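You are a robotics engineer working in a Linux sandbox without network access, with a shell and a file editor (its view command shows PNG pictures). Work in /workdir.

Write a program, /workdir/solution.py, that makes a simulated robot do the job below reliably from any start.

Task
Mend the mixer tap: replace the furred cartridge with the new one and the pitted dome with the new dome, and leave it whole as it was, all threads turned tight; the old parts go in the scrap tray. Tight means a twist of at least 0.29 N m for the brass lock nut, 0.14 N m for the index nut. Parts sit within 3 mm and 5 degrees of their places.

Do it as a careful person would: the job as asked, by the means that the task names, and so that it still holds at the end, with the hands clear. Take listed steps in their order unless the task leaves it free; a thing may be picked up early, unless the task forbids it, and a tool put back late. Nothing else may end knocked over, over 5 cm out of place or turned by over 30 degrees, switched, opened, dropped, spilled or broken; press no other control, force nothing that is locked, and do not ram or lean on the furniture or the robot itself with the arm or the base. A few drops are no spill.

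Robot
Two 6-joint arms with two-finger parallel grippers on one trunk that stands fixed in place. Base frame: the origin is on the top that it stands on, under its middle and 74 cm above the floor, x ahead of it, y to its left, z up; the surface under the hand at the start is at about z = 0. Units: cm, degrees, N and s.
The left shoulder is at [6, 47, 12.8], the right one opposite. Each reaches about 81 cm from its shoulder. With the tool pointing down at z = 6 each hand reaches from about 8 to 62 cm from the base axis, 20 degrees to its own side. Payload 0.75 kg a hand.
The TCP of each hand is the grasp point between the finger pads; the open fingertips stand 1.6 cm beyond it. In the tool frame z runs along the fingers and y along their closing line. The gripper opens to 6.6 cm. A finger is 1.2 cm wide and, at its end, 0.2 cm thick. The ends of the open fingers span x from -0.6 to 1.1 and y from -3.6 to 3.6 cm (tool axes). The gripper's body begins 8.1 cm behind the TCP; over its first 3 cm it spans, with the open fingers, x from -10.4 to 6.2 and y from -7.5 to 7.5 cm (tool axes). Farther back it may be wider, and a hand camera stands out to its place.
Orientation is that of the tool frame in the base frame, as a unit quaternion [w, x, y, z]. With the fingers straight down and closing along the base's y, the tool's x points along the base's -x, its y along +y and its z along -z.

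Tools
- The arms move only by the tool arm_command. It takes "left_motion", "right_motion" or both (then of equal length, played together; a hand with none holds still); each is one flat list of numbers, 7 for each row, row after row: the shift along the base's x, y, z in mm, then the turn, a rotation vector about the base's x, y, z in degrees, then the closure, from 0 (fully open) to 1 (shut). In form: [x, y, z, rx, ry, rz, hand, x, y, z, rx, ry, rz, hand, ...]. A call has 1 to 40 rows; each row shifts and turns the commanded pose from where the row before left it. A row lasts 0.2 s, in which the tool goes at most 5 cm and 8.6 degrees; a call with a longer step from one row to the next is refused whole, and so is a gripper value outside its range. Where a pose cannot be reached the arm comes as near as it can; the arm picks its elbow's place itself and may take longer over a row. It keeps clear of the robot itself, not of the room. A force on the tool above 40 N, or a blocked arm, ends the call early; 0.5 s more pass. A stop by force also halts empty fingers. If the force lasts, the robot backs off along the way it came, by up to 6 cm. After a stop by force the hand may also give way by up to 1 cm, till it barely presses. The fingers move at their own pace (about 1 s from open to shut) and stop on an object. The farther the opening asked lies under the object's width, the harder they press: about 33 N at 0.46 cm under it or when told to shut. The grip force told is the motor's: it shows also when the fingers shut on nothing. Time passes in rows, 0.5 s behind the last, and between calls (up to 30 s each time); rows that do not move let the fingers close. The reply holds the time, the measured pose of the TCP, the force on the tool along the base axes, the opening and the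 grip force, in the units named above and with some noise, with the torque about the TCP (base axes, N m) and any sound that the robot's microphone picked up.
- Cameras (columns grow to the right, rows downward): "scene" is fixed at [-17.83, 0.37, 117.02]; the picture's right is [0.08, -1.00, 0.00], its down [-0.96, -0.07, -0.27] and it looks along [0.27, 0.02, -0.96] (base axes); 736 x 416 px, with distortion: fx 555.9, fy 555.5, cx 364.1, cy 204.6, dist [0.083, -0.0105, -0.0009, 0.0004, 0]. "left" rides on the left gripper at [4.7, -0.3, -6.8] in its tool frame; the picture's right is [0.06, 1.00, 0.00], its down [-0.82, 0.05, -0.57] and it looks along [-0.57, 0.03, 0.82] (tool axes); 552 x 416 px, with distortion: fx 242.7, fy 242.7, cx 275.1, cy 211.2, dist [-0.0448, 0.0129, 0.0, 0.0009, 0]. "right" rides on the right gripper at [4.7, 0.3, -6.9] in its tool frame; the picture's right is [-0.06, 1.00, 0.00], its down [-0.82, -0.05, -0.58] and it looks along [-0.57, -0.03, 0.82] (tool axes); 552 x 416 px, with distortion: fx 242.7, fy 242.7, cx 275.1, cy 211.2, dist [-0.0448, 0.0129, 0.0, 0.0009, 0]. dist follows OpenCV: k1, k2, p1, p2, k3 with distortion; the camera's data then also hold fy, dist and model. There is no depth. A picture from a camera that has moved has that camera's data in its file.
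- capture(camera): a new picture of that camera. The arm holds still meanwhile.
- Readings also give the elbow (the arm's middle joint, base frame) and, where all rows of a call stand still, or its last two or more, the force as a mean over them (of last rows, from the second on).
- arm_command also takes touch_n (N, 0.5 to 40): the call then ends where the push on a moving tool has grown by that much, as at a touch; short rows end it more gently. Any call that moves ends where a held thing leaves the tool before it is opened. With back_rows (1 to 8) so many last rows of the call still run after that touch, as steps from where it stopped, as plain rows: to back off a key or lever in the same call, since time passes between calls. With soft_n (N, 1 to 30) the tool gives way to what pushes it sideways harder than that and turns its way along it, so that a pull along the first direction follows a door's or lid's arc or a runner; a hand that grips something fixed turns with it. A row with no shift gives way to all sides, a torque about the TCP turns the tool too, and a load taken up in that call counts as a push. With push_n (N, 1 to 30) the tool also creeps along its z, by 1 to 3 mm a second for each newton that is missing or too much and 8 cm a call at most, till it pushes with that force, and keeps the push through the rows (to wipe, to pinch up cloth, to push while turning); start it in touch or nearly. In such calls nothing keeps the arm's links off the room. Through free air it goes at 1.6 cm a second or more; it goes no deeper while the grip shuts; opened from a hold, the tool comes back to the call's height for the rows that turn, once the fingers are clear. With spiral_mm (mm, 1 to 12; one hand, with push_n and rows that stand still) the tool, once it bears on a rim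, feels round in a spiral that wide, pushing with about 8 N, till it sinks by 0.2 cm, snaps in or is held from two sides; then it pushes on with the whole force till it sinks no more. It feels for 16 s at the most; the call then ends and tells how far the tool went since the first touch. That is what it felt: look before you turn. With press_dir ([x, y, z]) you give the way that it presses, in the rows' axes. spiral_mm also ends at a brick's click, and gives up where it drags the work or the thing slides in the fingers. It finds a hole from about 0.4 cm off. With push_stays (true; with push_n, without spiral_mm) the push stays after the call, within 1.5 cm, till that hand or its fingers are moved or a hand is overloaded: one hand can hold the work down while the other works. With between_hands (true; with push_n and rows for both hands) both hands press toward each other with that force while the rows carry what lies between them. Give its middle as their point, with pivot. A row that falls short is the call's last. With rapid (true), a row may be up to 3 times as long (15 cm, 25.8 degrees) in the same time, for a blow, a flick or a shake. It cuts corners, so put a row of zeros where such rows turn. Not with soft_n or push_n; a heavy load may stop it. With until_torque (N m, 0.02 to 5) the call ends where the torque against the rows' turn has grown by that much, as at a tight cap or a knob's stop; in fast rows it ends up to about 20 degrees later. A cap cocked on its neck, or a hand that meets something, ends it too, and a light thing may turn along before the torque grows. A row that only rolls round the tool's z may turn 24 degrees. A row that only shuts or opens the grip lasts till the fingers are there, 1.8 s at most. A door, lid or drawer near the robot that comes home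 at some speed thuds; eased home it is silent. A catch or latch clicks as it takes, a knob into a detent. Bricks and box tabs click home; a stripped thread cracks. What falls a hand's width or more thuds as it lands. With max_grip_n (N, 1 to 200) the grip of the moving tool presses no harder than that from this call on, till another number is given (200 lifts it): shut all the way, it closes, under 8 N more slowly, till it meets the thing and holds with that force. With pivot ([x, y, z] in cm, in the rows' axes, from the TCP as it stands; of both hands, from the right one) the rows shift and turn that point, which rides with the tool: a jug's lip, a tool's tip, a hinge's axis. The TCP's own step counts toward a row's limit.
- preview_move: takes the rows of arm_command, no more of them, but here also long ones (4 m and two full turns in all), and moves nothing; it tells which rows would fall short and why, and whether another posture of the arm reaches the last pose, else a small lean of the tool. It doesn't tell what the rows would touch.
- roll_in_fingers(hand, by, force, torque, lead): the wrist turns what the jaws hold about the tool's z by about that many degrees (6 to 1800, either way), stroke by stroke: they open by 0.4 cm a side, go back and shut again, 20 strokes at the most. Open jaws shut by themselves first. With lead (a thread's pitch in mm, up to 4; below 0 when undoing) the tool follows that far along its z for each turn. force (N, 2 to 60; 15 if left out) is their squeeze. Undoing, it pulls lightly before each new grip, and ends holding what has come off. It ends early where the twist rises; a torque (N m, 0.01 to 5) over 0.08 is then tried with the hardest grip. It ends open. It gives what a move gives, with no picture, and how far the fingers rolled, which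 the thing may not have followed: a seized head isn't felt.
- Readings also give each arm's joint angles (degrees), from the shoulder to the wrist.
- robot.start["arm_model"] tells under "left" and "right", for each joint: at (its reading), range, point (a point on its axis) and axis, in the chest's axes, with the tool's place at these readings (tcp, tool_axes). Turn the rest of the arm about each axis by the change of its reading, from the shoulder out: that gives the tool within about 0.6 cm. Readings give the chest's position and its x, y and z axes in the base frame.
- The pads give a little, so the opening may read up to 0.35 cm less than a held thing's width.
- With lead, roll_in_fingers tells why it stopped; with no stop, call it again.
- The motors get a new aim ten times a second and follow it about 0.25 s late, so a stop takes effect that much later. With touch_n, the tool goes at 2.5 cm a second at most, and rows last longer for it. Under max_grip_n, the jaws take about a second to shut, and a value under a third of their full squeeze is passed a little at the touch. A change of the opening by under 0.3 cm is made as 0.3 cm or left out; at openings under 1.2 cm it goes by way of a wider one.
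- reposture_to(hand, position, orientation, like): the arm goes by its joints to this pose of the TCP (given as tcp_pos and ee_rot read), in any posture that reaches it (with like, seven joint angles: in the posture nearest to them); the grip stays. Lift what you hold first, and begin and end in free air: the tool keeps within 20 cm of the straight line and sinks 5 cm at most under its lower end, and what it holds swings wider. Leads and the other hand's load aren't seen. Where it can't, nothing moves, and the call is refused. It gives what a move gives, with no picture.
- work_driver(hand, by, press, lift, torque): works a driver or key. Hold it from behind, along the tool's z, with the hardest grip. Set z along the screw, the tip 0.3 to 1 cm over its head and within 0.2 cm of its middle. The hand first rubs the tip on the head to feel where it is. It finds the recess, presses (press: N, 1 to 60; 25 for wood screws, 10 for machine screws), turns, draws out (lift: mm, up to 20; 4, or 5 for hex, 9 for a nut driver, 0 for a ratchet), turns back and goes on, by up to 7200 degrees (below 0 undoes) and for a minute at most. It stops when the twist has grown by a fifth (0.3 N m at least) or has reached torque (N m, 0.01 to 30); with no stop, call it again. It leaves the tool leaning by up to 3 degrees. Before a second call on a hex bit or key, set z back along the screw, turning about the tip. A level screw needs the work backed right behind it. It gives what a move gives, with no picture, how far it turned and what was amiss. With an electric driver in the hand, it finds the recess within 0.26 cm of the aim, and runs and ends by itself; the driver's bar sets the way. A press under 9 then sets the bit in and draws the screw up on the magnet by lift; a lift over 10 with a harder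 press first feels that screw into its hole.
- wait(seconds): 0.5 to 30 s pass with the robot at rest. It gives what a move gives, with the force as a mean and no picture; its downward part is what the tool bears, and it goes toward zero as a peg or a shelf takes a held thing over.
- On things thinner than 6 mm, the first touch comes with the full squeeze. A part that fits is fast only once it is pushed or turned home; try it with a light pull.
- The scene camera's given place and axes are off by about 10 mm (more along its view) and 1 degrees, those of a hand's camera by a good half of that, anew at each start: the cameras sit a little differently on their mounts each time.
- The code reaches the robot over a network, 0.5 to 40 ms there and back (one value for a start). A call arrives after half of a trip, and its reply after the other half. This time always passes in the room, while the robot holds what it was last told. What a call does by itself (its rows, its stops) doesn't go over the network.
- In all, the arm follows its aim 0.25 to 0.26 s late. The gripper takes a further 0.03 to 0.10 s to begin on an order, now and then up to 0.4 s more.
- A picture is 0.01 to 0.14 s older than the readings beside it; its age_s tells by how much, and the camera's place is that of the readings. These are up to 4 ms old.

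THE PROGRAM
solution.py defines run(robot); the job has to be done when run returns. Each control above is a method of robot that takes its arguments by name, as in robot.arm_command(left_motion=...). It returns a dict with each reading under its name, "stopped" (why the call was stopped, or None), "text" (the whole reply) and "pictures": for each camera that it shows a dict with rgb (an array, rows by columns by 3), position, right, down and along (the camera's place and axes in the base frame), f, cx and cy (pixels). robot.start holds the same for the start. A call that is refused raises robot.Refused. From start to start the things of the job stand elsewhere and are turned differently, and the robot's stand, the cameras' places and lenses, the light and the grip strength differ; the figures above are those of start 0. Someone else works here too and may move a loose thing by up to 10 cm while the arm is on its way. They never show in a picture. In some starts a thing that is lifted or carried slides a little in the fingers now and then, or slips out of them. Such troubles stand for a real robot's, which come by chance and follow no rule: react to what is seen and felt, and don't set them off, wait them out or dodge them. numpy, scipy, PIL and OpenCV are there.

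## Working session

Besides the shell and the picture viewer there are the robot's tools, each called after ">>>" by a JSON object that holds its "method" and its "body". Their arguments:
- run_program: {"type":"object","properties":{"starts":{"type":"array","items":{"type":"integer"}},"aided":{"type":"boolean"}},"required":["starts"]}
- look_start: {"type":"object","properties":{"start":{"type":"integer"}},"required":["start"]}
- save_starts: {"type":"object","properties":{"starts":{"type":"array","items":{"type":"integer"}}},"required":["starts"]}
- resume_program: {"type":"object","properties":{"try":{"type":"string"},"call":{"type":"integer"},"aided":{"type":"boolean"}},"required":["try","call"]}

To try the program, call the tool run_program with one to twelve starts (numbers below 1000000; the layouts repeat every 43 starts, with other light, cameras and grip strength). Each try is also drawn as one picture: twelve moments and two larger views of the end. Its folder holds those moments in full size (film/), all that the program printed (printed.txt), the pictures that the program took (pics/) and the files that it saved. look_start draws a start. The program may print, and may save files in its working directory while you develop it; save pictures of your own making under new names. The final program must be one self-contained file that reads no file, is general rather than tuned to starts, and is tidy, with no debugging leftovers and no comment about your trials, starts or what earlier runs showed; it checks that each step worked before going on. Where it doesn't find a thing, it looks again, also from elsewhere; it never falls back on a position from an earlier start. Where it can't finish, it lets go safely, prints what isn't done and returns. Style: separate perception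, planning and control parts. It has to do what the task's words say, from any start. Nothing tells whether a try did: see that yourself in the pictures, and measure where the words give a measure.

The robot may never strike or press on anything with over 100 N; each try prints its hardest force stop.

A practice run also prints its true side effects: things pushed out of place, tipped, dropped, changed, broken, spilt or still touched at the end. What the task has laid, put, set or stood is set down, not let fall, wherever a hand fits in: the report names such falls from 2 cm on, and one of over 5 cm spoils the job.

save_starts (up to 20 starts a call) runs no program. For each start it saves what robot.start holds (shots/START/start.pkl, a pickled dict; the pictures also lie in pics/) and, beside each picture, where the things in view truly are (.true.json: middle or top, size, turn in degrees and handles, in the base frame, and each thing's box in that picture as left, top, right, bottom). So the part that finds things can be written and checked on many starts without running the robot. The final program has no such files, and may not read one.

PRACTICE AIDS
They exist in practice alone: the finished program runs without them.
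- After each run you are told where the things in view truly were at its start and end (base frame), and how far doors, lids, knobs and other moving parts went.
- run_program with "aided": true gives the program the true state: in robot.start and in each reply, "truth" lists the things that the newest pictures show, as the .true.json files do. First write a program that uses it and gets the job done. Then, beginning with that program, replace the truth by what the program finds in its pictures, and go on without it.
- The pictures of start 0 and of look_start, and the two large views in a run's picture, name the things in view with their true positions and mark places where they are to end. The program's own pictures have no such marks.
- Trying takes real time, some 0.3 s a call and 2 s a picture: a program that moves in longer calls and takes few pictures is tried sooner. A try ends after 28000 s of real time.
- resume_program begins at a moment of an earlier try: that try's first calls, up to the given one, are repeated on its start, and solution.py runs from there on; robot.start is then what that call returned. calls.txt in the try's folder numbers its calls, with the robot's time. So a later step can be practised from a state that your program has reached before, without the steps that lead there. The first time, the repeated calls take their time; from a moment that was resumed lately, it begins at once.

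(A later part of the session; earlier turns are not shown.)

```bash
cd /workdir/dev && cat p3_arm.py
```

```text
# ======================================================================================
# Control
# ======================================================================================


class Arm:
    """Moves one arm in the calibrated frame.

    A joint follows its aim only outside a window of friction and sag. The arm keeps track of
    the aim, learns the edges of each window, and aims past the goal by the edge it moves on.
    """

    WINDOWS = [[-0.3, -1.7, -1.1, -0.12, -0.25, -0.4], [0.25, -0.5, 0.1, 0.12, 0.1, 0.35]]
    GIVE = np.array([0.18, 0.18, 0.17, 2.0, 2.0, 2.0])  # degrees for each N m
    ROWS_PER_CALL = 40

    def __init__(self, robot, side, model):
        self.robot, self.side, self.model, self.chain = robot, side, model, model.chain
        self.edges = np.array(self.WINDOWS)
        self.held, self.heard = None, []
        self._read(robot.start)
        self.closure = float(np.clip(1 - self.width / MAX_OPENING, 0, 1))
        self.aim, self.anchored = self.q + self.edges.mean(0), False

    # --- readings ---

    def _read(self, reply):
        self.heard += [sound for line in reply["text"].splitlines() if line.startswith("heard:")
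                       for sound in line[6:].replace(",", " ").split()]
        self.q = self.chain.joints_in(reply)
        self.width = reply[self.side + "_grip_width"]
        self.force = np.array(reply[self.side + "_wrist_force"])
        self.torque = np.array(reply[self.side + "_wrist_torque"])

    @property
    def pose(self):
        return self.model.tool(self.q)

    @property
    def stretched(self):
        """A nearly straight arm takes longer to follow its aim, and is stiffer."""
        return self.aim[2] < 50

    @property
    def twist(self):
        """The torque that the hand exerts about its own axis, joint friction included."""
        return float(-self.torque @ self.chain.forward(self.q).R[:, 2])

    def steady_twist(self):
        readings = [self.twist]
        for _ in range(2):
            self.rest(1)
            readings.append(self.twist)
        return float(np.mean(readings))

    def _call(self, name, **arguments):
        try:
            reply = getattr(self.robot, name)(**arguments)
        except self.robot.Refused as refusal:
            self.aim, self.anchored = self.q + self.edges.mean(0), False
            raise Trouble(f"the robot refused a move ({refusal})") from None
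        self._read(reply)
        stopped = reply["stopped"] or "commanded pose is now" in reply["text"] or "out of reach" in reply["text"]
        if stopped:  # the robot has dropped its aim
            self.aim, self.anchored = self.q.copy(), False
        if self.held is not None and self.width < self.held - 0.45:
            self.held = None
            raise Trouble("the part left the fingers")
        if stopped:
            raise Stopped("the arm was stopped on its way")

    def _send(self, rows, **options):
        for first in range(0, len(rows), self.ROWS_PER_CALL):
            motion = [float(v) for row in rows[first:first + self.ROWS_PER_CALL] for v in (*row, self.closure)]
            self._call("arm_command", **{self.side + "_motion": motion}, **options)

    def _follow(self, aims):
        """Lead the aim through these joint angles, one row each where the row limits allow."""
        rows, q, pose = [], self.aim, self.chain.forward(self.aim)
        for aim in aims:
            end = self.chain.forward(aim)
            length = max(np.linalg.norm(end.p - pose.p) / 4.5, np.linalg.norm(rotvec_of(end.R @ pose.R.T)) / 8.2)
            for joints in np.linspace(q, aim, int(length) + 2)[1:]:
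                step = self.chain.forward(joints)
                rows.append(np.r_[(step.p - pose.p) * 10, rotvec_of(step.R @ pose.R.T)])
                pose = step
            q = aim
        self.aim = np.array(q)
        self._send(rows + [np.zeros(6)] * (2 if self.stretched else 0))

    def anchor(self):
        """In free air: give the robot an absolute aim, so that it is known exactly again."""
        self.edges = np.array(self.WINDOWS)
        self.edges[:, 1] += 0.03 * (45 - np.linalg.norm((self.pose.p - self.chain.shoulder)[:2]))
        aim = self.q + self.edges.mean(0)
        aim[2] = max(aim[2], Chain.STRAIGHT_ELBOW)
        pose = self.chain.forward(aim)
        x, y, z, w = Rotation.from_matrix(pose.R).as_quat().tolist()
        self.aim, self.anchored = aim, True
        self._call("reposture_to", hand=self.side, position=(pose.p - self.chain.shifted).tolist(),
                   orientation=[w, x, y, z], like=np.insert(aim * self.chain.signs, 2, 0.0).tolist())

    # --- moves ---

    def travel(self, path):
        """Run through these joint readings, each joint aimed on the edge that it moves on."""
        lag, last, aims = self.aim - self.q, self.q, []
        ways = np.zeros(6)
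        for q in path:
            moving = np.abs(q - last) > 0.04
            if not aims:
                moving &= np.abs(path[min(2, len(path) - 1)] - last) > 0.07
            ways = np.where(moving, np.sign(q - last), ways)
            lag = np.where(moving, np.where(ways > 0, self.edges[1], self.edges[0]), lag)
            if not aims:
                aims.append(last + lag)
            last = np.where(moving, q, last)
            aims.append(last + lag)
        before = self.q
        self._follow(aims)
        self._learn(ways, self.q - before)

    def _learn(self, ways, moved):
        lag = self.aim - self.q
        for joint in np.flatnonzero(ways):
            side = int(ways[joint] > 0)
            change = np.clip(lag[joint] - self.edges[side, joint], -0.8, 0.8)
            if abs(moved[joint]) > 0.1 or change * ways[joint] > 0:
                self.edges[side, joint] += 0.7 * change
            if abs(moved[joint]) > 4 and joint in (1, 2):
                self.edges[1 - side, joint] += 0.5 * change

    def glide(self, goal, step=3.0):
        """Move the tool to `goal` along a straight line, `step` cm to a row."""
        path = self.model.line(self.q, goal, step)
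        if path is None:
            raise Trouble("a pose is out of reach")
        self.travel(path)

    def error(self, goal, point=(0, 0, 0)):
        return goal.to_world(point) - self.pose.to_world(point)

    def settle(self, goal, point=(0, 0, 0), within=0.04):
        """Bring a point of the tool to where it is at `goal`; the last bit with the wrist alone.

        Friction makes the joints move in jerks, so the longer it takes, the more is let pass."""
        for slack in np.maximum(1.0, np.linspace(0.4, 3.4, 21)):
            error = self.error(goal, point)
            aside, lean = np.linalg.norm(error[:2]), np.linalg.norm(rotvec_of(goal.R @ self.pose.R.T)[:2])
            if aside > max(0.3, within * slack) or abs(error[2]) > 0.25 * slack or lean > 1.2 * slack:
                self.glide(goal, step=1.0)
            elif aside > within * slack:
                self.nudge(error, point)
            else:
                return
        raise Trouble("the hand doesn't come to its place")

    def nudge(self, shift, point=(0, 0, 0)):
        """Shift a point of the tool sideways by a little, with the two light wrist joints."""
        pose, points, axes = self.chain.links(self.q + self.model.offsets)
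        jacobian = np.cross(axes[3:5], pose.to_world(point) - points[3:5])[:, :2].T
        q = self.q.copy()
        q[3:5] += np.clip(np.degrees(np.linalg.lstsq(jacobian, shift[:2], rcond=None)[0]), -1.5, 1.5)
        self.travel([q])

    def lean(self, goal, force):
        """Aim at `goal` while the tool also presses down with about `force` (below 0: pulls up)."""
        q = self.chain.inverse(goal, self.q + self.model.offsets)
        if q is None:
            raise Trouble("a pose is out of reach")
        pose, points, axes = self.chain.links(q)
        torques = np.cross(axes, (pose.p - points) / 100) @ (-UP * force)
        q -= self.model.offsets
        way = np.clip((q - self.q) / 0.1 + torques / 2, -1, 1)
        lag = self.edges.mean(0) + way * (self.edges[1] - self.edges[0]) / 2
        self.anchored = False
        self._follow([(self.aim + q + lag + self.GIVE * torques) / 2, q + lag + self.GIVE * torques])

    def slide(self, goal, limit, step=0.3, until=None):
        """Go straight down or up to `goal` with at most `limit` N, or `until` that sound; returns the shortfall."""
        way = np.sign(goal.p[2] - self.pose.p[2])
        force = 0.0
        for _ in range(80):
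            z, before = self.pose.p[2], self.q
            left = (goal.p[2] - z) * way
            if left < 0.05 or until in self.heard:
                break
            ahead = min(step, left)
            try:
                self.lean(Pose(at_height(goal.p, z + way * ahead), goal.R), -way * force)
            except Stopped:
                break
            gone = (self.pose.p[2] - z) * way
            if gone < 0.15 * ahead + 0.01 and (-way * self.force[2] - 3.0 > limit or force > 1.6 * limit):
                break
            if force == 0 and gone > 0.8 * ahead:
                self._learn(np.sign(self.q - before) * (np.abs(self.q - before) > 0.15), self.q - before)
            elif gone > ahead + 0.3:
                force = 0.0
            else:
                force = max(0.0, force + np.clip(3.0 * (1 - gone / ahead), -8.0, 0.25 * limit + 0.5))
        return (goal.p[2] - self.pose.p[2]) * way

    def relax(self):
        """Stop pressing or pulling."""
        self._follow([(self.aim + self.q + self.edges.mean(0)) / 2, self.q + self.edges.mean(0)])

    def press(self, shift, step=0.25):
        """Move the aim itself, which sets the force on whatever the tool bears against."""
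        pose, rows = self.chain.forward(self.aim), int(np.linalg.norm(shift) / step) + 1
        aims = [self.aim]
        for k in range(1, rows + 1):
            aims.append(self.chain.inverse(pose.shifted(np.asarray(shift) * k / rows), aims[-1]))
            if aims[-1] is None:
                raise Trouble("a pose is out of reach")
        self.anchored = False
        self._follow(aims[1:])

    def roll(self, angle, step=23.5):
        """Turn about the tool's own axis; positive is clockwise as the hand sees it."""
        rows = int(np.ceil(abs(angle) / step))
        axis = self.chain.forward(self.aim).R[:, 2]
        self.aim = self.aim + np.r_[np.zeros(5), angle]
        self._send([np.r_[0, 0, 0, axis * angle / rows]] * rows)

    def rest(self, rows=3):
        self._send([np.zeros(6)] * rows)

    def open(self, width=MAX_OPENING):
        self.held, self.closure = None, float(np.clip(1 - width / MAX_OPENING, 0, 1))
        self.rest(1)

    def close(self, force):
        """Shut the fingers on a thing; returns its width."""
        self.held, self.closure = None, 1.0
        self._send([np.zeros(6)], max_grip_n=force)
        return self.width
```

```bash
cd /workdir/dev && cat p4_hand.py
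```

```text
class Hand(Arm):
    """An arm with its camera: it looks, carries parts, and works on the tap."""

    GRIP_FORCE = 30.0
    HOVER = 3.5
    STROKE = 235.0
    SURE, LIKELY = 0.28, 0.18

    def __init__(self, robot, side, bench):
        super().__init__(robot, side, ArmModel(robot.start, side))
        self.bench, self.calibration = bench, Calibration(self.model)
        self.calibrated = False
        self.part, self.hold = None, None

    # --- looking ---

    def picture(self):
        self.rest(2)
        return self.robot.capture(camera=self.side)["pictures"][self.side]["rgb"]

    def look(self, past_load=True):
        rgb = self.picture()
        covered = finger_shadows(self.model.lens, self.model.mount(), self.width)
        if self.part and past_load:
            points = self.model.mount().to_local(surface(self.part.shape, self.hold) * [1.1, 1.1, 1])
            covered.append(cv2.convexHull(self.model.lens.project(points).astype(np.float32))[:, 0])
        view = View(rgb, self.model.lens, self.model.camera(self.q), covered, self.q)
        if self.calibrated and past_load and view.camera.p[2] > 20:
            self.bench.note(view)
        return view

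    def look_at(self, target, turned=0.0, height=None):
        """A picture of `target`, the camera `turned` from outward: from above, or aslant from this height."""
        obstacles = self.bench.hazards(target) if height else self.bench.obstacles()
        sides = [0.0]
        if self.part:  # look past the held part, on a side that it leaves free
            across = surface(self.part.shape, self.hold)[:, 1]
            sides = [side for side in (14.0, -14.0) if side * (across.max() + across.min()) > -14.0]
        pose = viewpoint(self.model, obstacles, target, heading(target - self.chain.shoulder) + turned,
                         20 if height else 0, height or max(self.carry_height, 24.0), sides)
        if pose is None or self.way_to(pose) is None:
            return None
        self.go(pose)
        return self.look()

    def look_round(self, target, turns, height=None):
        return list(filter(None, (self.look_at(target, turned, height) for turned in turns)))

    def measure(self, part, near, reach):
        """The pose of a part that stands on the level of `near`, in a new picture; or None."""
        sightings = find(self.look(), part.shape, near, reach, count=3, guesses=[near])
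        return sightings[0].pose if sightings[0].score > self.LIKELY else None

    def see_on_tap(self, part):
        """The pose of the tap's topmost part, or None. One picture will do only where the part shows
        near its seat and is expected there; else it is seen from three sides."""
        seat, rise, views = self.bench.seat(part, self.tap), Bench.MOST_PROUD + 0.5, []
        for turned in (None, 70, -70):
            if turned is not None:
                self.go(self.over_tap(max(self.pose.p[2], self.bench.top + 2.6), self.outward + turned))
            views.append(self.look())
            if self.bench.proud < 1.0:
                sighting = find_on_tap(views[-1], part.shape, seat, rise)
                if sighting.score > self.SURE and sighting.pose.p[2] < part.seat + 0.8:
                    return sighting.pose
        sighting = find_leaning(views, part.shape, seat, rise)
        return sighting.pose if sighting.score > self.SURE else None

    def inspect(self):
        """Measure how the held part sits in the fingers; returns whether it shows there."""
        closing = self.pose.R[:, 1]
        ahead = unit(np.cross(closing, UP))
        frame = Pose(self.pose.p, np.c_[ahead, closing, np.cross(ahead, closing)])
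        view = self.look(past_load=False)
        view.camera = frame.inverse() @ view.camera
        sighting = find_held(view, self.part.shape, frame.inverse() @ self.pose @ self.hold)
        if sighting.score > self.SURE:
            self.hold = self.pose.inverse() @ frame @ sighting.pose
        return sighting.score > self.SURE

    # --- calibrating ---

    def wake(self):
        """Open the hand at a safe height and find out how its camera sits."""
        self.anchor()
        self.open()
        for pose in survey_poses(self.model)[-2:] + [rest_pose(self.model)]:
            self.glide(pose)
            if self.calibration.fit_fingers(self.picture(), self.width) > 0.6:
                return
        raise Trouble("the fingers don't show in the hand's camera")

    def _views_of_tap(self, stations):
        views = []
        for back, z, turned, pitch in stations:
            point = at_height(self.tap, z) - level(self.outward) * back
            pose = self.model.reaching(hand_pose(point, self.outward + turned, pitch), Chain.BENT_ELBOW)
            if pose is not None:
                self.go(pose)
                views.append(self.look())
        return views

    def calibrate(self, guess, spread, shape, height):
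        """Calibrate the arm on the tap, whose topmost part has this shape; returns the pictures, or None."""
        fit = self.calibration
        fit.marks, self.model.errors[:6] = [], 0.0
        fit.expect_tap(guess, spread, 10.0)
        views = self._views_of_tap([(14, 30, 0, 20), (9, 29, 0, 5), (5, 29, 45, 0), (5, 29, -45, 0)])
        fit.fit_tap(views, shape, height, reach=6.0, screws=0)
        if len(fit.marks) < 2:
            return None
        if LEVER in self.bench.mounted and self.bench.tap is None:
            lever = spin(views, LEVER.shape, standing(at_height(self.tap, LEVER.seat)))
            fit.expect_tap(standing(self.tap, heading(lever.R[:, 0]) - SPOUT_HEADING), spread, 10.0)
        fit.fit_tap(views, shape, height, reach=2.0, screws=14)
        fit.fit_tap(views, shape, height, reach=1.5, screws=6)
        views += self._views_of_tap([(1, 25, -110, 0), (0, 25, -55, 0), (0, 25, 0, 0), (0, 25, 55, 0), (1, 25, 110, 0),
                                     (12, 24.5, 0, 25)])
        for reach, screws in ((1.5, 9), (0.8, 3)):
            fit.fit_tap(views, shape, height, reach, screws)
        self.calibrated = fit.quality() >= 14
        return views if self.calibrated else None

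    @property
    def tap(self):
        """The foot of the tap's axis, as this hand has measured it."""
        return self.calibration.tap_pose().p

    @property
    def outward(self):
        """The heading from the shoulder to the tap."""
        return heading(self.tap - self.chain.shoulder)

    # --- moving about ---

    @property
    def foot(self):
        """The held part's foot."""
        return self.pose.to_world(self.hold.p)

    @property
    def carry_height(self):
        return self.bench.top + 1.6 + (np.linalg.norm(self.hold.p) if self.part else 1.6)

    def way_to(self, goal):
        return route(self.model, self.q, goal, self.carry_height, self.width, self.bench.obstacles())

    def go(self, goal):
        """Rise, cross and come down to `goal`."""
        vias = self.way_to(goal)
        if vias is None:
            raise Trouble("a pose is out of reach")
        for pose, step in ((vias[0], 2.0), *((via, 3.0) for via in vias[1:]), (goal, 1.5)):
            if self.astray(pose):
                self.glide(pose, step)
            if not self.anchored:
                self.anchor()

    def astray(self, pose):
        return np.linalg.norm(self.error(pose)) > 0.4 or np.linalg.norm(rotvec_of(pose.R @ self.pose.R.T)) > 2

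    def retreat(self):
        if not self.anchored and self.pose.p[2] > self.carry_height:
            self.anchor()
        self.go(rest_pose(self.model))

    def placing(self, place, rise=0.0):
        """The pose of the hand at which the held part is so far above `place`."""
        return place.shifted(UP * rise) @ self.hold.inverse()

    # --- picking up and setting down ---

    def grip(self, part, place, grasp):
        """Come down on the part at `place`, aiming by the camera if it stands, and shut the fingers."""
        self.open(part.opening)
        self.go(self.hover_over(grasp))
        floor = place.p[2]
        for _ in range(0 if leans(place) else 3):
            seen = self.measure(part, Pose(at_height(place.p, floor), place.R), 3.0)
            if seen is None or np.linalg.norm((seen.p - place.p)[:2]) > 1.8 or seen.R[:, 0] @ place.R[:, 0] < 0.98:
                raise Trouble(f"the {part.name} is not where it was")
            shift, place = seen.p - place.p, seen
            grasp = grasp.shifted(shift)
            if np.linalg.norm(shift[:2]) < 0.25:
                break
            self.settle(self.hover_over(grasp), within=0.08)
        self._come_down(part, place, grasp)
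        self.shut_on(part, 0.93 * part.shape.height if by_ends(self.hold) else part.width)

    def grip_on_tap(self, part, yaw):
        """Grip the tap's topmost part, with this yaw unless it leans; returns its pose, or None if it isn't there."""
        self.open(part.opening)
        self.go(self.over_tap(max(part.seat + part.grip + 3.0, self.bench.top + 2.0), yaw))
        place = self.see_on_tap(part)
        if place is None:
            return None
        if leans(place):
            grasp = leaning_grasp(self.model, part, place)
        else:
            rise = place.p[2] - part.seat
            grasp = self.on_axis(part.seat + part.grip + (rise if rise > 0.25 else 0.0), yaw)
            place = standing(grasp.p - UP * part.grip, heading(place.R[:, 0]))
        if np.linalg.norm(rotvec_of(grasp.R @ self.pose.R.T)) > 10:
            self.go(self.hover_over(grasp))
        self._come_down(part, place, grasp)
        if self.close(self.GRIP_FORCE) < 1.0:
            self.rise_from(part)
            return None
        self.check_grip(part, part.width)
        return place

    def _come_down(self, part, place, grasp):
        self.settle(self.hover_over(grasp), within=0.08)
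        if self.slide(grasp, 4.0, step=0.7) > 0.5:
            raise Trouble(f"something is in the way of the fingers at the {part.name}")
        self.settle(grasp, within=0.06)
        self.hold = self.pose.inverse() @ place

    def hover_over(self, grasp):
        poses = [grasp.shifted(UP * rise) for rise in (self.HOVER, 3.0, 2.5, 2.0)]
        return next((pose for pose in poses if self.model.joints_for(pose) is not None), poses[-1])

    def shut_on(self, part, width):
        self.close(self.GRIP_FORCE)
        self.check_grip(part, width)

    def check_grip(self, part, width):
        if abs(self.width - width) > 0.3:
            raise Trouble(f"the fingers don't hold the {part.name}")
        self.held = self.width

    def carry(self, part):
        """The gripped part is free: lift it a little and see how it sits."""
        self.part = part
        self.bench.loose.pop(part, None)
        self.bench.fallen.discard(part)
        if part in self.bench.mounted:
            self.bench.take_off(part)
            rise = self.bench.top + 0.8 - self.foot[2]
        else:
            rise = 4.0
        self.glide(self.model.reaching(self.pose.shifted(UP * max(rise, 0.3))) or self.pose, step=0.6)
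        self.inspect()

    def release(self, width):
        self.relax()
        self.part = None
        self.open(min(width, MAX_OPENING))

    def let_go(self):
        """Lower whatever the fingers hold until it rests, and open them."""
        if self.held:
            self.slide(self.pose.shifted(-UP * (self.foot[2] + 1.0 if self.part else 2.0)), 3.0, step=0.4)
        self.release(max(self.width + 1.2, 4.0))

    def set_down(self, place):
        """Lower the held part until it rests at `place`, let go and see that it stands."""
        part, bench = self.part, self.bench
        self.go(self.placing(place, 3.5))
        self.inspect()
        self.settle(self.placing(place, 1.2), self.hold.p, within=0.12)
        self.slide(self.placing(place, -1.0), 3.0, step=0.2)
        if self.foot[2] - place.p[2] > 1.6:
            raise Trouble(f"the {part.name} meets something before it stands")
        place = bench.loose[part] = Pose(at_height(self.foot, place.p[2]), place.R)
        bench.fallen.add(part)
        self.release(self.width + (0.7 if by_ends(self.hold) else 1.2))
        self.glide(self.pose.shifted((-self.pose.R[:, 2] if by_ends(self.hold) else UP) * self.HOVER), step=0.8)
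        if not leans(place):
            seen = self.measure(part, place, 2.0)
            if seen is None:
                raise Trouble(f"the {part.name} doesn't stand where it was put")
            bench.loose[part] = Pose(at_height(seen.p, place.p[2]), seen.R)
            bench.fallen.discard(part)

    def turn_over(self, place, first, last):
        """Turn over the lever, which lies on its back: roll the hand till the bar hangs down, stand the bar on its
        tip, and swing the hub down about that, so that it swivels between the pads."""
        swing = lever_swing(place, last)
        self.grip(LEVER, place, first)
        self.glide(first.shifted(UP * (LEVER_LENGTH + 2.0)), step=1.0)
        self.glide(swing[0].shifted(UP * 2.0), step=1.0)
        self.slide(swing[0].shifted(-UP), 3.0)
        for pose in swing[1:]:
            self.lean(pose, 4.0)
        self.slide(self.pose.shifted(-UP), 3.0)
        self.release(LEVER.opening)
        self.glide(self.pose.shifted(UP * self.HOVER), step=0.8)

    # --- working on the tap ---

    def on_axis(self, z, yaw):
        return hand_pose(at_height(self.tap, z), yaw)

    def over_tap(self, z, yaw):
        pose = self.model.reaching(self.on_axis(z, yaw), Chain.BENT_ELBOW)
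        if pose is None:
            raise Trouble("the tap is out of reach")
        return pose

    def stroke_yaw(self, way):
        """The yaw from which a full stroke can be turned: `way` is 1 to tighten and -1 to undo."""
        return self.outward + way * self.STROKE / 2

    def rises(self, travel, force):
        """Pull the gripped part straight up; returns whether it comes along by `travel`."""
        return self.slide(self.pose.shifted(UP * travel), force, step=0.35) < 0.3

    def _grip_again(self, part, z, way):
        """Let go of the nut, turn back for a new stroke and grip it at the height z."""
        self.release(part.width + 1.1)
        goal = self.on_axis(z, self.stroke_yaw(way))
        self.roll(self.model.joints_for(goal)[5] - self.q[5])
        self.settle(goal, within=0.06)
        self.shut_on(part, part.width)

    def unscrew(self, part):
        """Undo the gripped nut under a steady light pull, so that it rises as soon as it is free."""
        thread = THREADS[part]
        for stroke in range(1, int(thread.turns * 360 / self.STROKE) + 7):
            free = self.pose.p[2] + 0.25
            self.lean(self.pose.shifted(UP * (0.2 if self.stretched else 0.35)), -4.0)
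            for _ in range(5):
                if self.pose.p[2] < free:
                    self.roll(-self.STROKE / 5)
            self.press(UP * 0.3)
            if self.pose.p[2] > free and self.rises(0.9, 7.0):
                return
            risen = min(stroke * self.STROKE / 360, thread.turns) * thread.pitch
            self._grip_again(part, part.seat + part.grip + risen, -1)
        raise Trouble(f"the {part.name} doesn't come off its thread")

    def lower_onto_tap(self, attitude):
        """Lower the held part along the tap's axis until it rests, feeling round where it catches."""
        def over(offset, z):
            return self.placing(Pose(at_height(self.tap + offset, z), attitude))

        fitting = FITTINGS[self.part]
        force = fitting.force if abs(upright_pitch(self.hold)) < 12 else min(fitting.force, 8.0)
        above = over(0, max(fitting.entry, self.bench.top) + 1.3)
        self.go(self.model.reaching(above) or above)
        start = max(fitting.entry, self.bench.top) + 0.5
        offsets = [0, 0] + [level(a) * r for r, step in ((0.15, 90), (0.3, 60)) for a in range(0, 360, step)]
        for offset in offsets:
            if not self.inspect() or self.hold.inverse().p[2] < self.part.grip - 0.7:
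                raise Trouble(f"the {self.part.name} doesn't sit right in the fingers")
            for z in sorted({min(start, max(self.foot[2], fitting.entry + 0.5)), fitting.entry + 0.5}, reverse=True):
                if self.model.joints_for(over(offset, z)) is not None:
                    self.settle(over(offset, z), self.hold.p, within=0.04 if z < fitting.entry + 0.6 else 0.15)
            self.slide(over(offset, fitting.entry - 0.8), min(force, 6.0), step=0.2)
            if self.foot[2] < fitting.entry - 0.2:
                self.slide(over(0, self.part.seat - 0.5), force, step=0.3)
                if self.foot[2] < fitting.deep and np.linalg.norm((self.foot - self.tap)[:2]) < 0.7:
                    return
            self.slide(over(offset, fitting.entry + 0.5), 25.0, step=0.4)
        raise Trouble(f"the {self.part.name} doesn't go onto the tap")

    def _tighten(self, thread, running, step):
        """One stroke. Returns how far it turned and, once the nut is tight, the twist beyond the `running` one."""
        turned, firm = 0.0, []
        while turned < self.STROKE - 1:
            angle = min(3.0 if firm else step, self.STROKE - turned)
            self.roll(angle)
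            turned += angle
            if self.twist - np.median(running) < 0.65 * thread.tight:
                firm = []
                running.append(self.twist)
                continue
            firm.append(self.steady_twist() - np.median(running))
            slipping = len(firm) >= 6 and np.mean(firm[-3:]) < np.mean(firm[-6:-3]) + 0.005
            if firm[-1] > 1.6 * thread.tight or (slipping and np.mean(firm[-4:]) > 1.15 * thread.tight):
                return turned, max(firm)
        return turned, None

    def screw_on(self, part):
        """Turn the gripped nut, which rests on its thread, till it proves tight in two grips; returns the twist."""
        thread, total, running, was_tight = THREADS[part], 0.0, [0.1] * 3, False
        while total < (thread.turns + 4) * 360:
            self.lean(self.pose, 1.5)
            early = total + self.STROKE < 0.66 * thread.turns * 360
            turned, twist = self._tighten(thread, running, 3.0 if was_tight else 40.0 if early else 10.0)
            total += turned
            if twist:
                self.roll(-1.0)
            if twist and was_tight and turned < 45:
                self.release(part.opening)
                if total < 0.55 * thread.turns * 360:
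                    raise Trouble(f"the {part.name} jams on its thread")
                return twist
            was_tight = bool(twist)
            self._grip_again(part, part.seat + part.grip + 0.15, 1)
        raise Trouble(f"the {part.name} doesn't get tight")

    def rise_from(self, part):
        """Take the open fingers straight up from the tap's topmost part."""
        self.open(part.opening)
        above = Pose(at_height(self.pose.p, part.seat + self.bench.proud + part.grip + 3.0), self.pose.R)
        self.glide(self.model.reaching(above) or above, step=0.8)

    def push_home(self, part):
        """Press on a face of the tap's topmost part with both fingertips, till it snaps in or goes no farther."""
        near = np.linalg.norm((self.pose.p - self.tap)[:2]) < 3 and abs(self.q[5]) < 150
        yaw = yaw_of(self.pose) if near else self.outward
        seated = self.on_axis(part.seat + PUSHES[part].face + 1.6, yaw)
        above = seated.shifted(UP * (self.bench.proud + 1.5))
        self.go(above.shifted(UP * 0.5))
        self.open(PUSHES[part].opening)
        self.settle(above, within=0.06)
        self.slide(seated.shifted(-UP * 0.6), 28.0, step=0.25, until="snap")
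        self.relax()
        self.glide(self.pose.shifted(UP * 2.0), step=0.8)
        self.bench.proud = 0.0
```

```bash
cd /workdir/dev && cat p5_job.py
```

```text
# ======================================================================================
# The job
# ======================================================================================


class Job:
    TRIES = 5

    def __init__(self, robot):
        self.robot, self.bench = robot, Bench()
        self.right, self.left = Hand(robot, "right", self.bench), Hand(robot, "left", self.bench)
        self.hand = self.right

    @property
    def other_hand(self):
        return self.left if self.hand is self.right else self.right

    def steps(self):
        return [("finding the tap", self.survey),
                ("taking off the index nut", lambda: self.remove(INDEX_NUT)),
                ("taking off the lever", lambda: self.remove(LEVER)),
                ("scrapping the pitted dome", lambda: self.discard(OLD_DOME)),
                ("taking off the lock nut", lambda: self.remove(LOCK_NUT)),
                ("scrapping the furred cartridge", lambda: self.discard(OLD_CARTRIDGE)),
                ("fitting the new cartridge", lambda: self.install(NEW_CARTRIDGE)),
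                ("tightening the lock nut", lambda: self.install(LOCK_NUT)),
                ("fitting the new dome", lambda: self.install(NEW_DOME)),
                ("fitting the lever", lambda: self.install(LEVER)),
                ("tightening the index nut", lambda: self.install(INDEX_NUT)),
                ("checking the scrap tray", self.check_scrap)]

    # --- finding things ---

    def survey(self):
        bench, hand = self.bench, self.right
        if abs(self.left.pose.p[1]) < 38:
            self.left.retreat()
        hand.wake()
        views = []
        for pose in survey_poses(hand.model):
            hand.glide(pose)
            views.append(hand.look())
        middle = standing((28, 0, OLD_DOME.seat))
        domes = [seen for view in views for seen in find(view, OLD_DOME.shape, middle, 24.0, 3.0, count=3)]
        for dome in sorted(domes, key=lambda seen: -seen.score)[:4]:
            close_views = hand.calibrate(standing(at_height(dome.pose.p, 0)), 20.0, INDEX_NUT.shape, INDEX_NUT.seat)
            if close_views:
                break
        else:
            raise Trouble("the tap is not to be seen")
        views += close_views
        self.square_up(views)
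        bench.tap = hand.calibration.tap_pose()
        lever = spin(close_views, LEVER.shape, standing(at_height(hand.tap, LEVER.seat)))
        lever = refine(close_views, LEVER.shape, lever, lever, [0.05, 0.05, 0.1, 0, 0, 5])
        bench.lever_heading = heading(lever.R[:, 0])
        for view in views:
            bench.note(view)
        bench.tray = find_tray(views, hand.chain.shoulder + [20, 17, 0], 32.0)
        for part in (NEW_CARTRIDGE, NEW_DOME):
            place = most_seen([self.candidates(view, part) for view in views])
            if place:
                bench.loose[part] = place
        bench.find_easel()
        for part in (NEW_CARTRIDGE, NEW_DOME):
            if part not in bench.loose:
                self.locate(part)

    def square_up(self, views):
        """Turn the calibrated frame so that the foot of the robot's mast lies where it belongs."""
        hand = self.right
        for view in views:
            view.camera = hand.model.camera(view.joints)
        feet = [seen.pose.p for view in views for seen in find(view, MAST_FOOT, standing(MAST_PLACE), 4.0, 0.2, count=1)
                if seen.score > 0.2]
        if feet:
            foot = np.median(feet, 0)
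            hand.calibration.swing(heading(MAST_PLACE - hand.chain.shoulder) - heading(foot - hand.chain.shoulder))
        for view in views:
            view.camera = hand.model.camera(view.joints)

    def candidates(self, view, part, near=None, reach=45.0):
        """Sightings of a loose part that don't coincide with anything else that is known."""
        others = cKDTree(self.bench.things(without=part)[:, :2])
        near = standing(self.bench.ground(self.bench.tap.p + [0, -15, 0] if near is None else near))
        return [seen for seen in find(view, part.shape, near, reach, 0.2)
                if seen.score > Hand.SURE and others.query(seen.pose.p[:2])[0] > 0.5 * part.shape.radius]

    def wider_views(self):
        hand = self.hand
        for pose in survey_poses(hand.model):
            hand.go(pose)
            yield hand.look()
        for turned, side in itertools.product((0, 70, -70), range(0, 360, 90)):
            yield hand.look_at(self.bench.tap.p + level(side + 45) * 13, turned)
        picture = self.robot.capture(camera="scene")["pictures"]["scene"]
        yield View(picture["rgb"], Lens(picture), given_pose(picture))

    def confirm(self, part, near, reach):
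        for turned in (0, 70, -70):
            view = self.hand.look_at(near, turned)
            for seen in self.candidates(view, part, near, reach) if view else ():
                return seen.pose
        return None

    def seek_standing(self, part, last):
        """The pose of a part that stands near `last` or anywhere else; or None."""
        place = self.confirm(part, last.p, 14.0) if last else None
        for view in filter(None, self.wider_views()) if place is None else ():
            for seen in self.candidates(view, part)[:2]:
                place = self.confirm(part, seen.pose.p, 4.0)
                if place:
                    return place
        return place

    def covered_spots(self, part, last):
        """Spots that used to be vacant and are not now: first those around `last`, then farther out."""
        bench, tried = self.bench, []
        near = bench.ground(middle_of(part, last) if last else bench.tap.p)
        for middle in [near] + [near + level(side) * 18 for side in range(0, 360, 90)]:
            views, vacant = self.hand.look_round(middle, (0, 70, -70)), bench.vacant(part, middle)
            spots = find_covered(views, vacant, part.shape.radius) if views and len(vacant) else []
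            for spot in sorted(map(bench.ground, spots), key=lambda spot: np.linalg.norm(spot - near))[:4]:
                if all(np.linalg.norm(spot - other) > 1.5 for other in tried):
                    tried.append(spot)
                    yield spot
        place = self.seek_standing(part, last)
        if place:
            yield bench.ground(place.p)

    def seek_fallen(self, part, last):
        """The pose of a part that may have come to rest any way up, from close views; or None."""
        for spot in self.covered_spots(part, last):
            views = self.hand.look_round(spot, (-100, 0, 100), part.shape.height + 6.0)
            place = find_fallen(views, part.shape, spot) if len(views) > 1 else None
            if place and self.bench.room_for(part, middle_of(part, place)) > 0.9:
                return place
        return None

    def locate(self, part):
        """Where the loose part is now; what one hand doesn't see, the other one looks for."""
        last = self.bench.loose.get(part)
        for hand in (self.hand, self.other_hand):
            self.use(hand)
            place = None if part in self.bench.fallen else self.seek_standing(part, last)
            place = place or self.seek_fallen(part, last)
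            if place:
                self.bench.loose[part] = place
                return place
        raise Trouble(f"the {part.name} is not to be seen")

    def locate_tray(self):
        """Find the tray anew; what stands in it has moved with it."""
        bench, last = self.bench, self.bench.tray
        inside = [part for part, pose in bench.loose.items() if bench.in_tray(pose.p)]
        views = self.hand.look_round(last.p, (30, -30)) if last else []
        tray = find_tray(views, last.p, 20.0) if views else None
        wider = filter(None, self.wider_views())
        while tray is None:
            views.append(next(wider, None))
            if views[-1] is None:
                raise Trouble("the scrap tray is not to be seen")
            tray = find_tray(views, self.right.chain.shoulder + [20, 17, 0], 36.0)
        bench.tray = tray
        for part in inside:
            bench.loose[part] = bench.loose[part].shifted(tray.p - last.p)

    # --- moving parts ---

    def use(self, hand):
        """Work with this hand from now on, the other one out of its way."""
        if hand is not self.hand:
            self.hand.retreat()
            self.hand = hand
        if not hand.calibrated:
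            hand.wake()
            top = self.bench.mounted[-1] if self.bench.mounted else None
            if not hand.calibrate(self.bench.tap, 0.3, top.shape if top else TAP_BODY, top.seat if top else 0.0):
                raise Trouble(f"the {hand.side} hand doesn't find the tap")
            hand.calibration.agree_with(self.bench.tap)

    def plan_pick(self, hand, part, place):
        """The best grasp of a loose part with which this hand can also bring it to the tap."""
        outward = heading(self.bench.tap.p - hand.chain.shoulder)
        at_tap = at_height(self.bench.tap.p + level(outward) * (2.5 if hand is self.left else 0.0), self.bench.top + part.grip)
        pitches = [pitch for pitch in (0, 10, -10, 20, -20, 30, -30, 40)
                   if hand.model.joints_for(hand_pose(at_tap, outward + (150 if pitch < 0 else 0), pitch)) is not None]
        yaws = np.arange(0, 360, 15)
        if part is LEVER:
            yaws = heading(place.R[:, 0]) + np.array([0, 25, -25, 155, -155])
        poses = [hand_pose(place.p + UP * part.grip, yaw, pitch) for yaw in yaws for pitch in pitches]
        return choose_grasp(hand.model, self.bench.obstacles(part), poses, part.opening, self.bench.top + 1.0)

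    def tip_up(self, part, place):
        """Give the fallen part a quarter turn, or move it to where that can be done; returns False if it can't."""
        hand, obstacles = self.hand, self.bench.obstacles(part)
        grasps = tipping_grasps(hand.model, obstacles, part, place)
        if grasps and part is LEVER:
            hand.turn_over(place, *grasps)
            return True
        grasp = (grasps[0] if grasps else fallen_grasp(hand.model, obstacles, part, place, MOVING)
                 or end_grasp(hand.model, obstacles, part, place))
        if grasp:
            hand.grip(part, place, grasp)
            hand.carry(part)
            self.park()
        return grasp is not None

    def stand_up(self, part):
        """Find the loose part and, if it has fallen over, stand it up; returns its pose."""
        for _ in range(self.TRIES):
            place = self.locate(part)
            if not leans(place):
                return place
            if not self.tip_up(part, place):
                if self.hand is self.left or np.linalg.norm(place.p - self.left.chain.shoulder) > 58:
                    break
                self.use(self.left)
        raise Trouble(f"the {part.name} has fallen over and can't be stood up")

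    def pick(self, part):
        """Find the loose part and take it, with the right hand unless the left has much more room."""
        self.use(self.right)
        place = self.stand_up(part)
        hand, grasp = self.right, self.plan_pick(self.right, part, place)
        if grasp is None or grasp.room < 1.0:
            other = self.plan_pick(self.left, part, place)
            if other and (grasp is None or other.room > grasp.room + 0.7):
                hand, grasp = self.left, other
        if hand is not self.hand:
            self.use(hand)
            place = self.stand_up(part)
            grasp = self.plan_pick(self.hand, part, place)
        if grasp is None or grasp.room < 0:
            raise Trouble(f"the fingers can't get at the {part.name}")
        self.hand.grip(part, place, grasp.pose)
        self.hand.carry(part)

    def detach(self, part):
        """Take the topmost part off the tap; returns False if it isn't there."""
        self.use(self.right)
        hand = self.hand
        yaw = hand.outward
        if part in THREADS:
            yaw = hand.stroke_yaw(-1)
        elif part is LEVER:
            yaw = self.bench.lever_heading + (180 if abs(wrap(self.bench.lever_heading - yaw)) > 150 else 0)
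        place = hand.grip_on_tap(part, yaw)
        if place is None:
            self.bench.take_off(part)
            self.bench.lose(part, hand.tap)
            return False
        if part in THREADS and not leans(place):
            hand.unscrew(part)
        elif not hand.rises(max(1.5, TAP_BODY.height + 0.3 - hand.foot[2]), 10.0 if part in THREADS else 30.0):
            raise Trouble(f"the {part.name} doesn't come off")
        hand.carry(part)
        return True

    def fetch(self, part):
        if not (part in self.bench.mounted and self.detach(part)):
            self.pick(part)

    def plan_put(self, spot, turned=None, least_room=-np.inf, rise=3.5):
        """The roomiest pose of the held part on `spot`, with this heading if one is given; or None.

        A part that can't be brought upright yet is laid so that it can be tipped up next."""
        hand, part, obstacles = self.hand, self.hand.part, self.bench.obstacles()
        places = resting_poses(part, hand.hold, spot, range(0, 360, 15) if turned is None else [turned])
        poses = [hand.placing(place) for place in places
                 if place.R[2, 2] > 0.5 or tipping_grasps(hand.model, obstacles, part, place)]
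        grasp = choose_grasp(hand.model, obstacles, poses, min(MAX_OPENING, part.width + 1.2), rise)
        return grasp.pose @ hand.hold if grasp and grasp.room > least_room else None

    def park(self):
        """Set the held part down on a bare spot."""
        hand, part, unfit = self.hand, self.hand.part, []
        for _ in range(2 * self.TRIES):
            for spot in self.bench.parking_spots(part, hand.chain.shoulder, unfit):
                place = self.plan_put(spot.p, heading(spot.R[:, 0]) if part is LEVER else None, least_room=0.3)
                view = hand.look_at(spot.p) if place else None
                if view and spot_is_bare(view, part.shape, spot):
                    hand.set_down(place)
                    return
                unfit.append(spot.p)
        raise Trouble(f"there is no room to put the {part.name} down")

    def scrap(self):
        """Set the held part down in the scrap tray."""
        bench, part = self.bench, self.hand.part
        self.locate_tray()
        place = self.plan_put(bench.tray_spot(part))
        if place is None:
            raise Trouble(f"the hand can't bring the {part.name} into the tray")
        self.hand.set_down(place)
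        if not bench.in_tray(bench.loose[part].p, 0.7 * part.shape.radius):
            raise Trouble(f"the {part.name} is not in the tray")

    def scrapped(self, part):
        """Whether the part is seen in the scrap tray."""
        if part in self.bench.mounted:
            return False
        self.use(self.right)
        self.locate_tray()
        return self.bench.in_tray(middle_of(part, self.locate(part)))

    def mount(self, part):
        """Bring the held part onto the tap and make it fast."""
        hand, bench = self.hand, self.bench
        self.right.heard, self.left.heard = [], []
        place = self.plan_put(at_height(hand.tap, part.seat), bench.lever_heading if part is LEVER else None,
                              rise=FITTINGS[part].entry + 0.2 - part.seat)
        if place is None or leans(place):
            raise Trouble(f"the hand can't bring the {part.name} onto the tap")
        hand.lower_onto_tap(place.R)
        bench.put_on(part, hand.foot[2])
        hand.release(part.opening)
        if part in THREADS:
            self.tighten(part)
        seated = self.sits(part)
        if part in PUSHES and not seated:
            self.use(self.right)
            self.hand.push_home(part)
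            seated = self.sits(part)
        if not seated:
            raise Trouble(f"the {part.name} doesn't sit in its place")

    def tighten(self, part):
        """Grip the nut that rests on its thread squarely, and screw it on."""
        self.hand.rise_from(part)
        self.use(self.right)
        place = self.hand.grip_on_tap(part, self.hand.stroke_yaw(1))
        if place is None or leans(place) or place.p[2] > FITTINGS[part].deep + 0.3:
            raise Trouble(f"the {part.name} doesn't rest on its thread")
        twist = self.hand.screw_on(part)
        self.bench.proud = 0.0
        print(f"The {part.name} is tightened to about {twist:.2f} N m.")

    def sits(self, part):
        """Whether the part that has just been fitted is seen in its place; the lever must have snapped in, too."""
        hand, bench = self.hand, self.bench
        hand.rise_from(part)
        seen = hand.see_on_tap(part)
        if seen is None or leans(seen):
            raise Trouble(f"the {part.name} doesn't stand upright on the tap")
        rise = seen.p[2] - part.seat
        bench.proud = rise if rise > 0.28 else 0.0
        if part is LEVER and abs(wrap(heading(seen.R[:, 0]) - bench.lever_heading)) > 3.0:
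            raise Trouble("the lever doesn't point the way it did")
        return not bench.proud and (part is not LEVER or "snap" in hand.heard)

    # --- steps, each tried again after a mishap ---

    def remove(self, part):
        self.persist(part, self.park)

    def discard(self, part):
        self.persist(part, self.scrap, done=self.scrapped)

    def install(self, part):
        self.persist(part, lambda: self.mount(part))

    def check_scrap(self):
        for part in (OLD_DOME, OLD_CARTRIDGE):
            self.discard(part)

    def persist(self, part, finish, done=None):
        """Unless it is `done` with, take the part from wherever it is and `finish` with it."""
        for attempt in range(1, self.TRIES + 1):
            try:
                if attempt > 1:
                    self.free_hand()
                if attempt > 2 and part in self.bench.loose:
                    self.bench.fallen.add(part)
                if not (done and done(part)):
                    self.fetch(part)
                    finish()
                return
            except Trouble as trouble:
                self.note_loss(part)
                if attempt == self.TRIES:
                    raise
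                print(f"{str(trouble).capitalize()}; trying again.")

    def note_loss(self, part):
        """A part that has left the fingers is sought below them: on the tap, if that is there."""
        hand, bench = self.hand, self.bench
        if hand.part and not hand.held:
            if np.linalg.norm((hand.foot - hand.tap)[:2]) < 3:
                bench.put_on(hand.part, hand.foot[2])
            else:
                bench.lose(hand.part, hand.foot)
            hand.part = None
        if part in bench.mounted:
            bench.proud = Bench.MOST_PROUD

    def free_hand(self):
        """Put down what the hand holds, or let go of what it grips, and rise."""
        hand = self.hand
        if hand.part:
            self.park()
        else:
            hand.let_go()
        above = Pose(at_height(hand.pose.p, max(hand.pose.p[2], hand.carry_height)), hand.pose.R)
        hand.go(hand.model.reaching(above) or above)

    def stand_clear(self):
        for move in (self.free_hand, self.hand.let_go, self.hand.retreat):
            try:
                move()
            except Trouble as trouble:
                print(f"In bringing the hand clear: {trouble}.")


def run(robot):
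    job = Job(robot)
    steps = job.steps()
    try:
        while steps:
            steps[0][1]()
            steps.pop(0)
    except (Trouble, robot.Refused) as trouble:
        print(f"Stopped: {trouble}. Not done: {', '.join(name for name, _ in steps)}.")
    job.stand_clear()
    if not steps:
        print("The tap is mended.")
```

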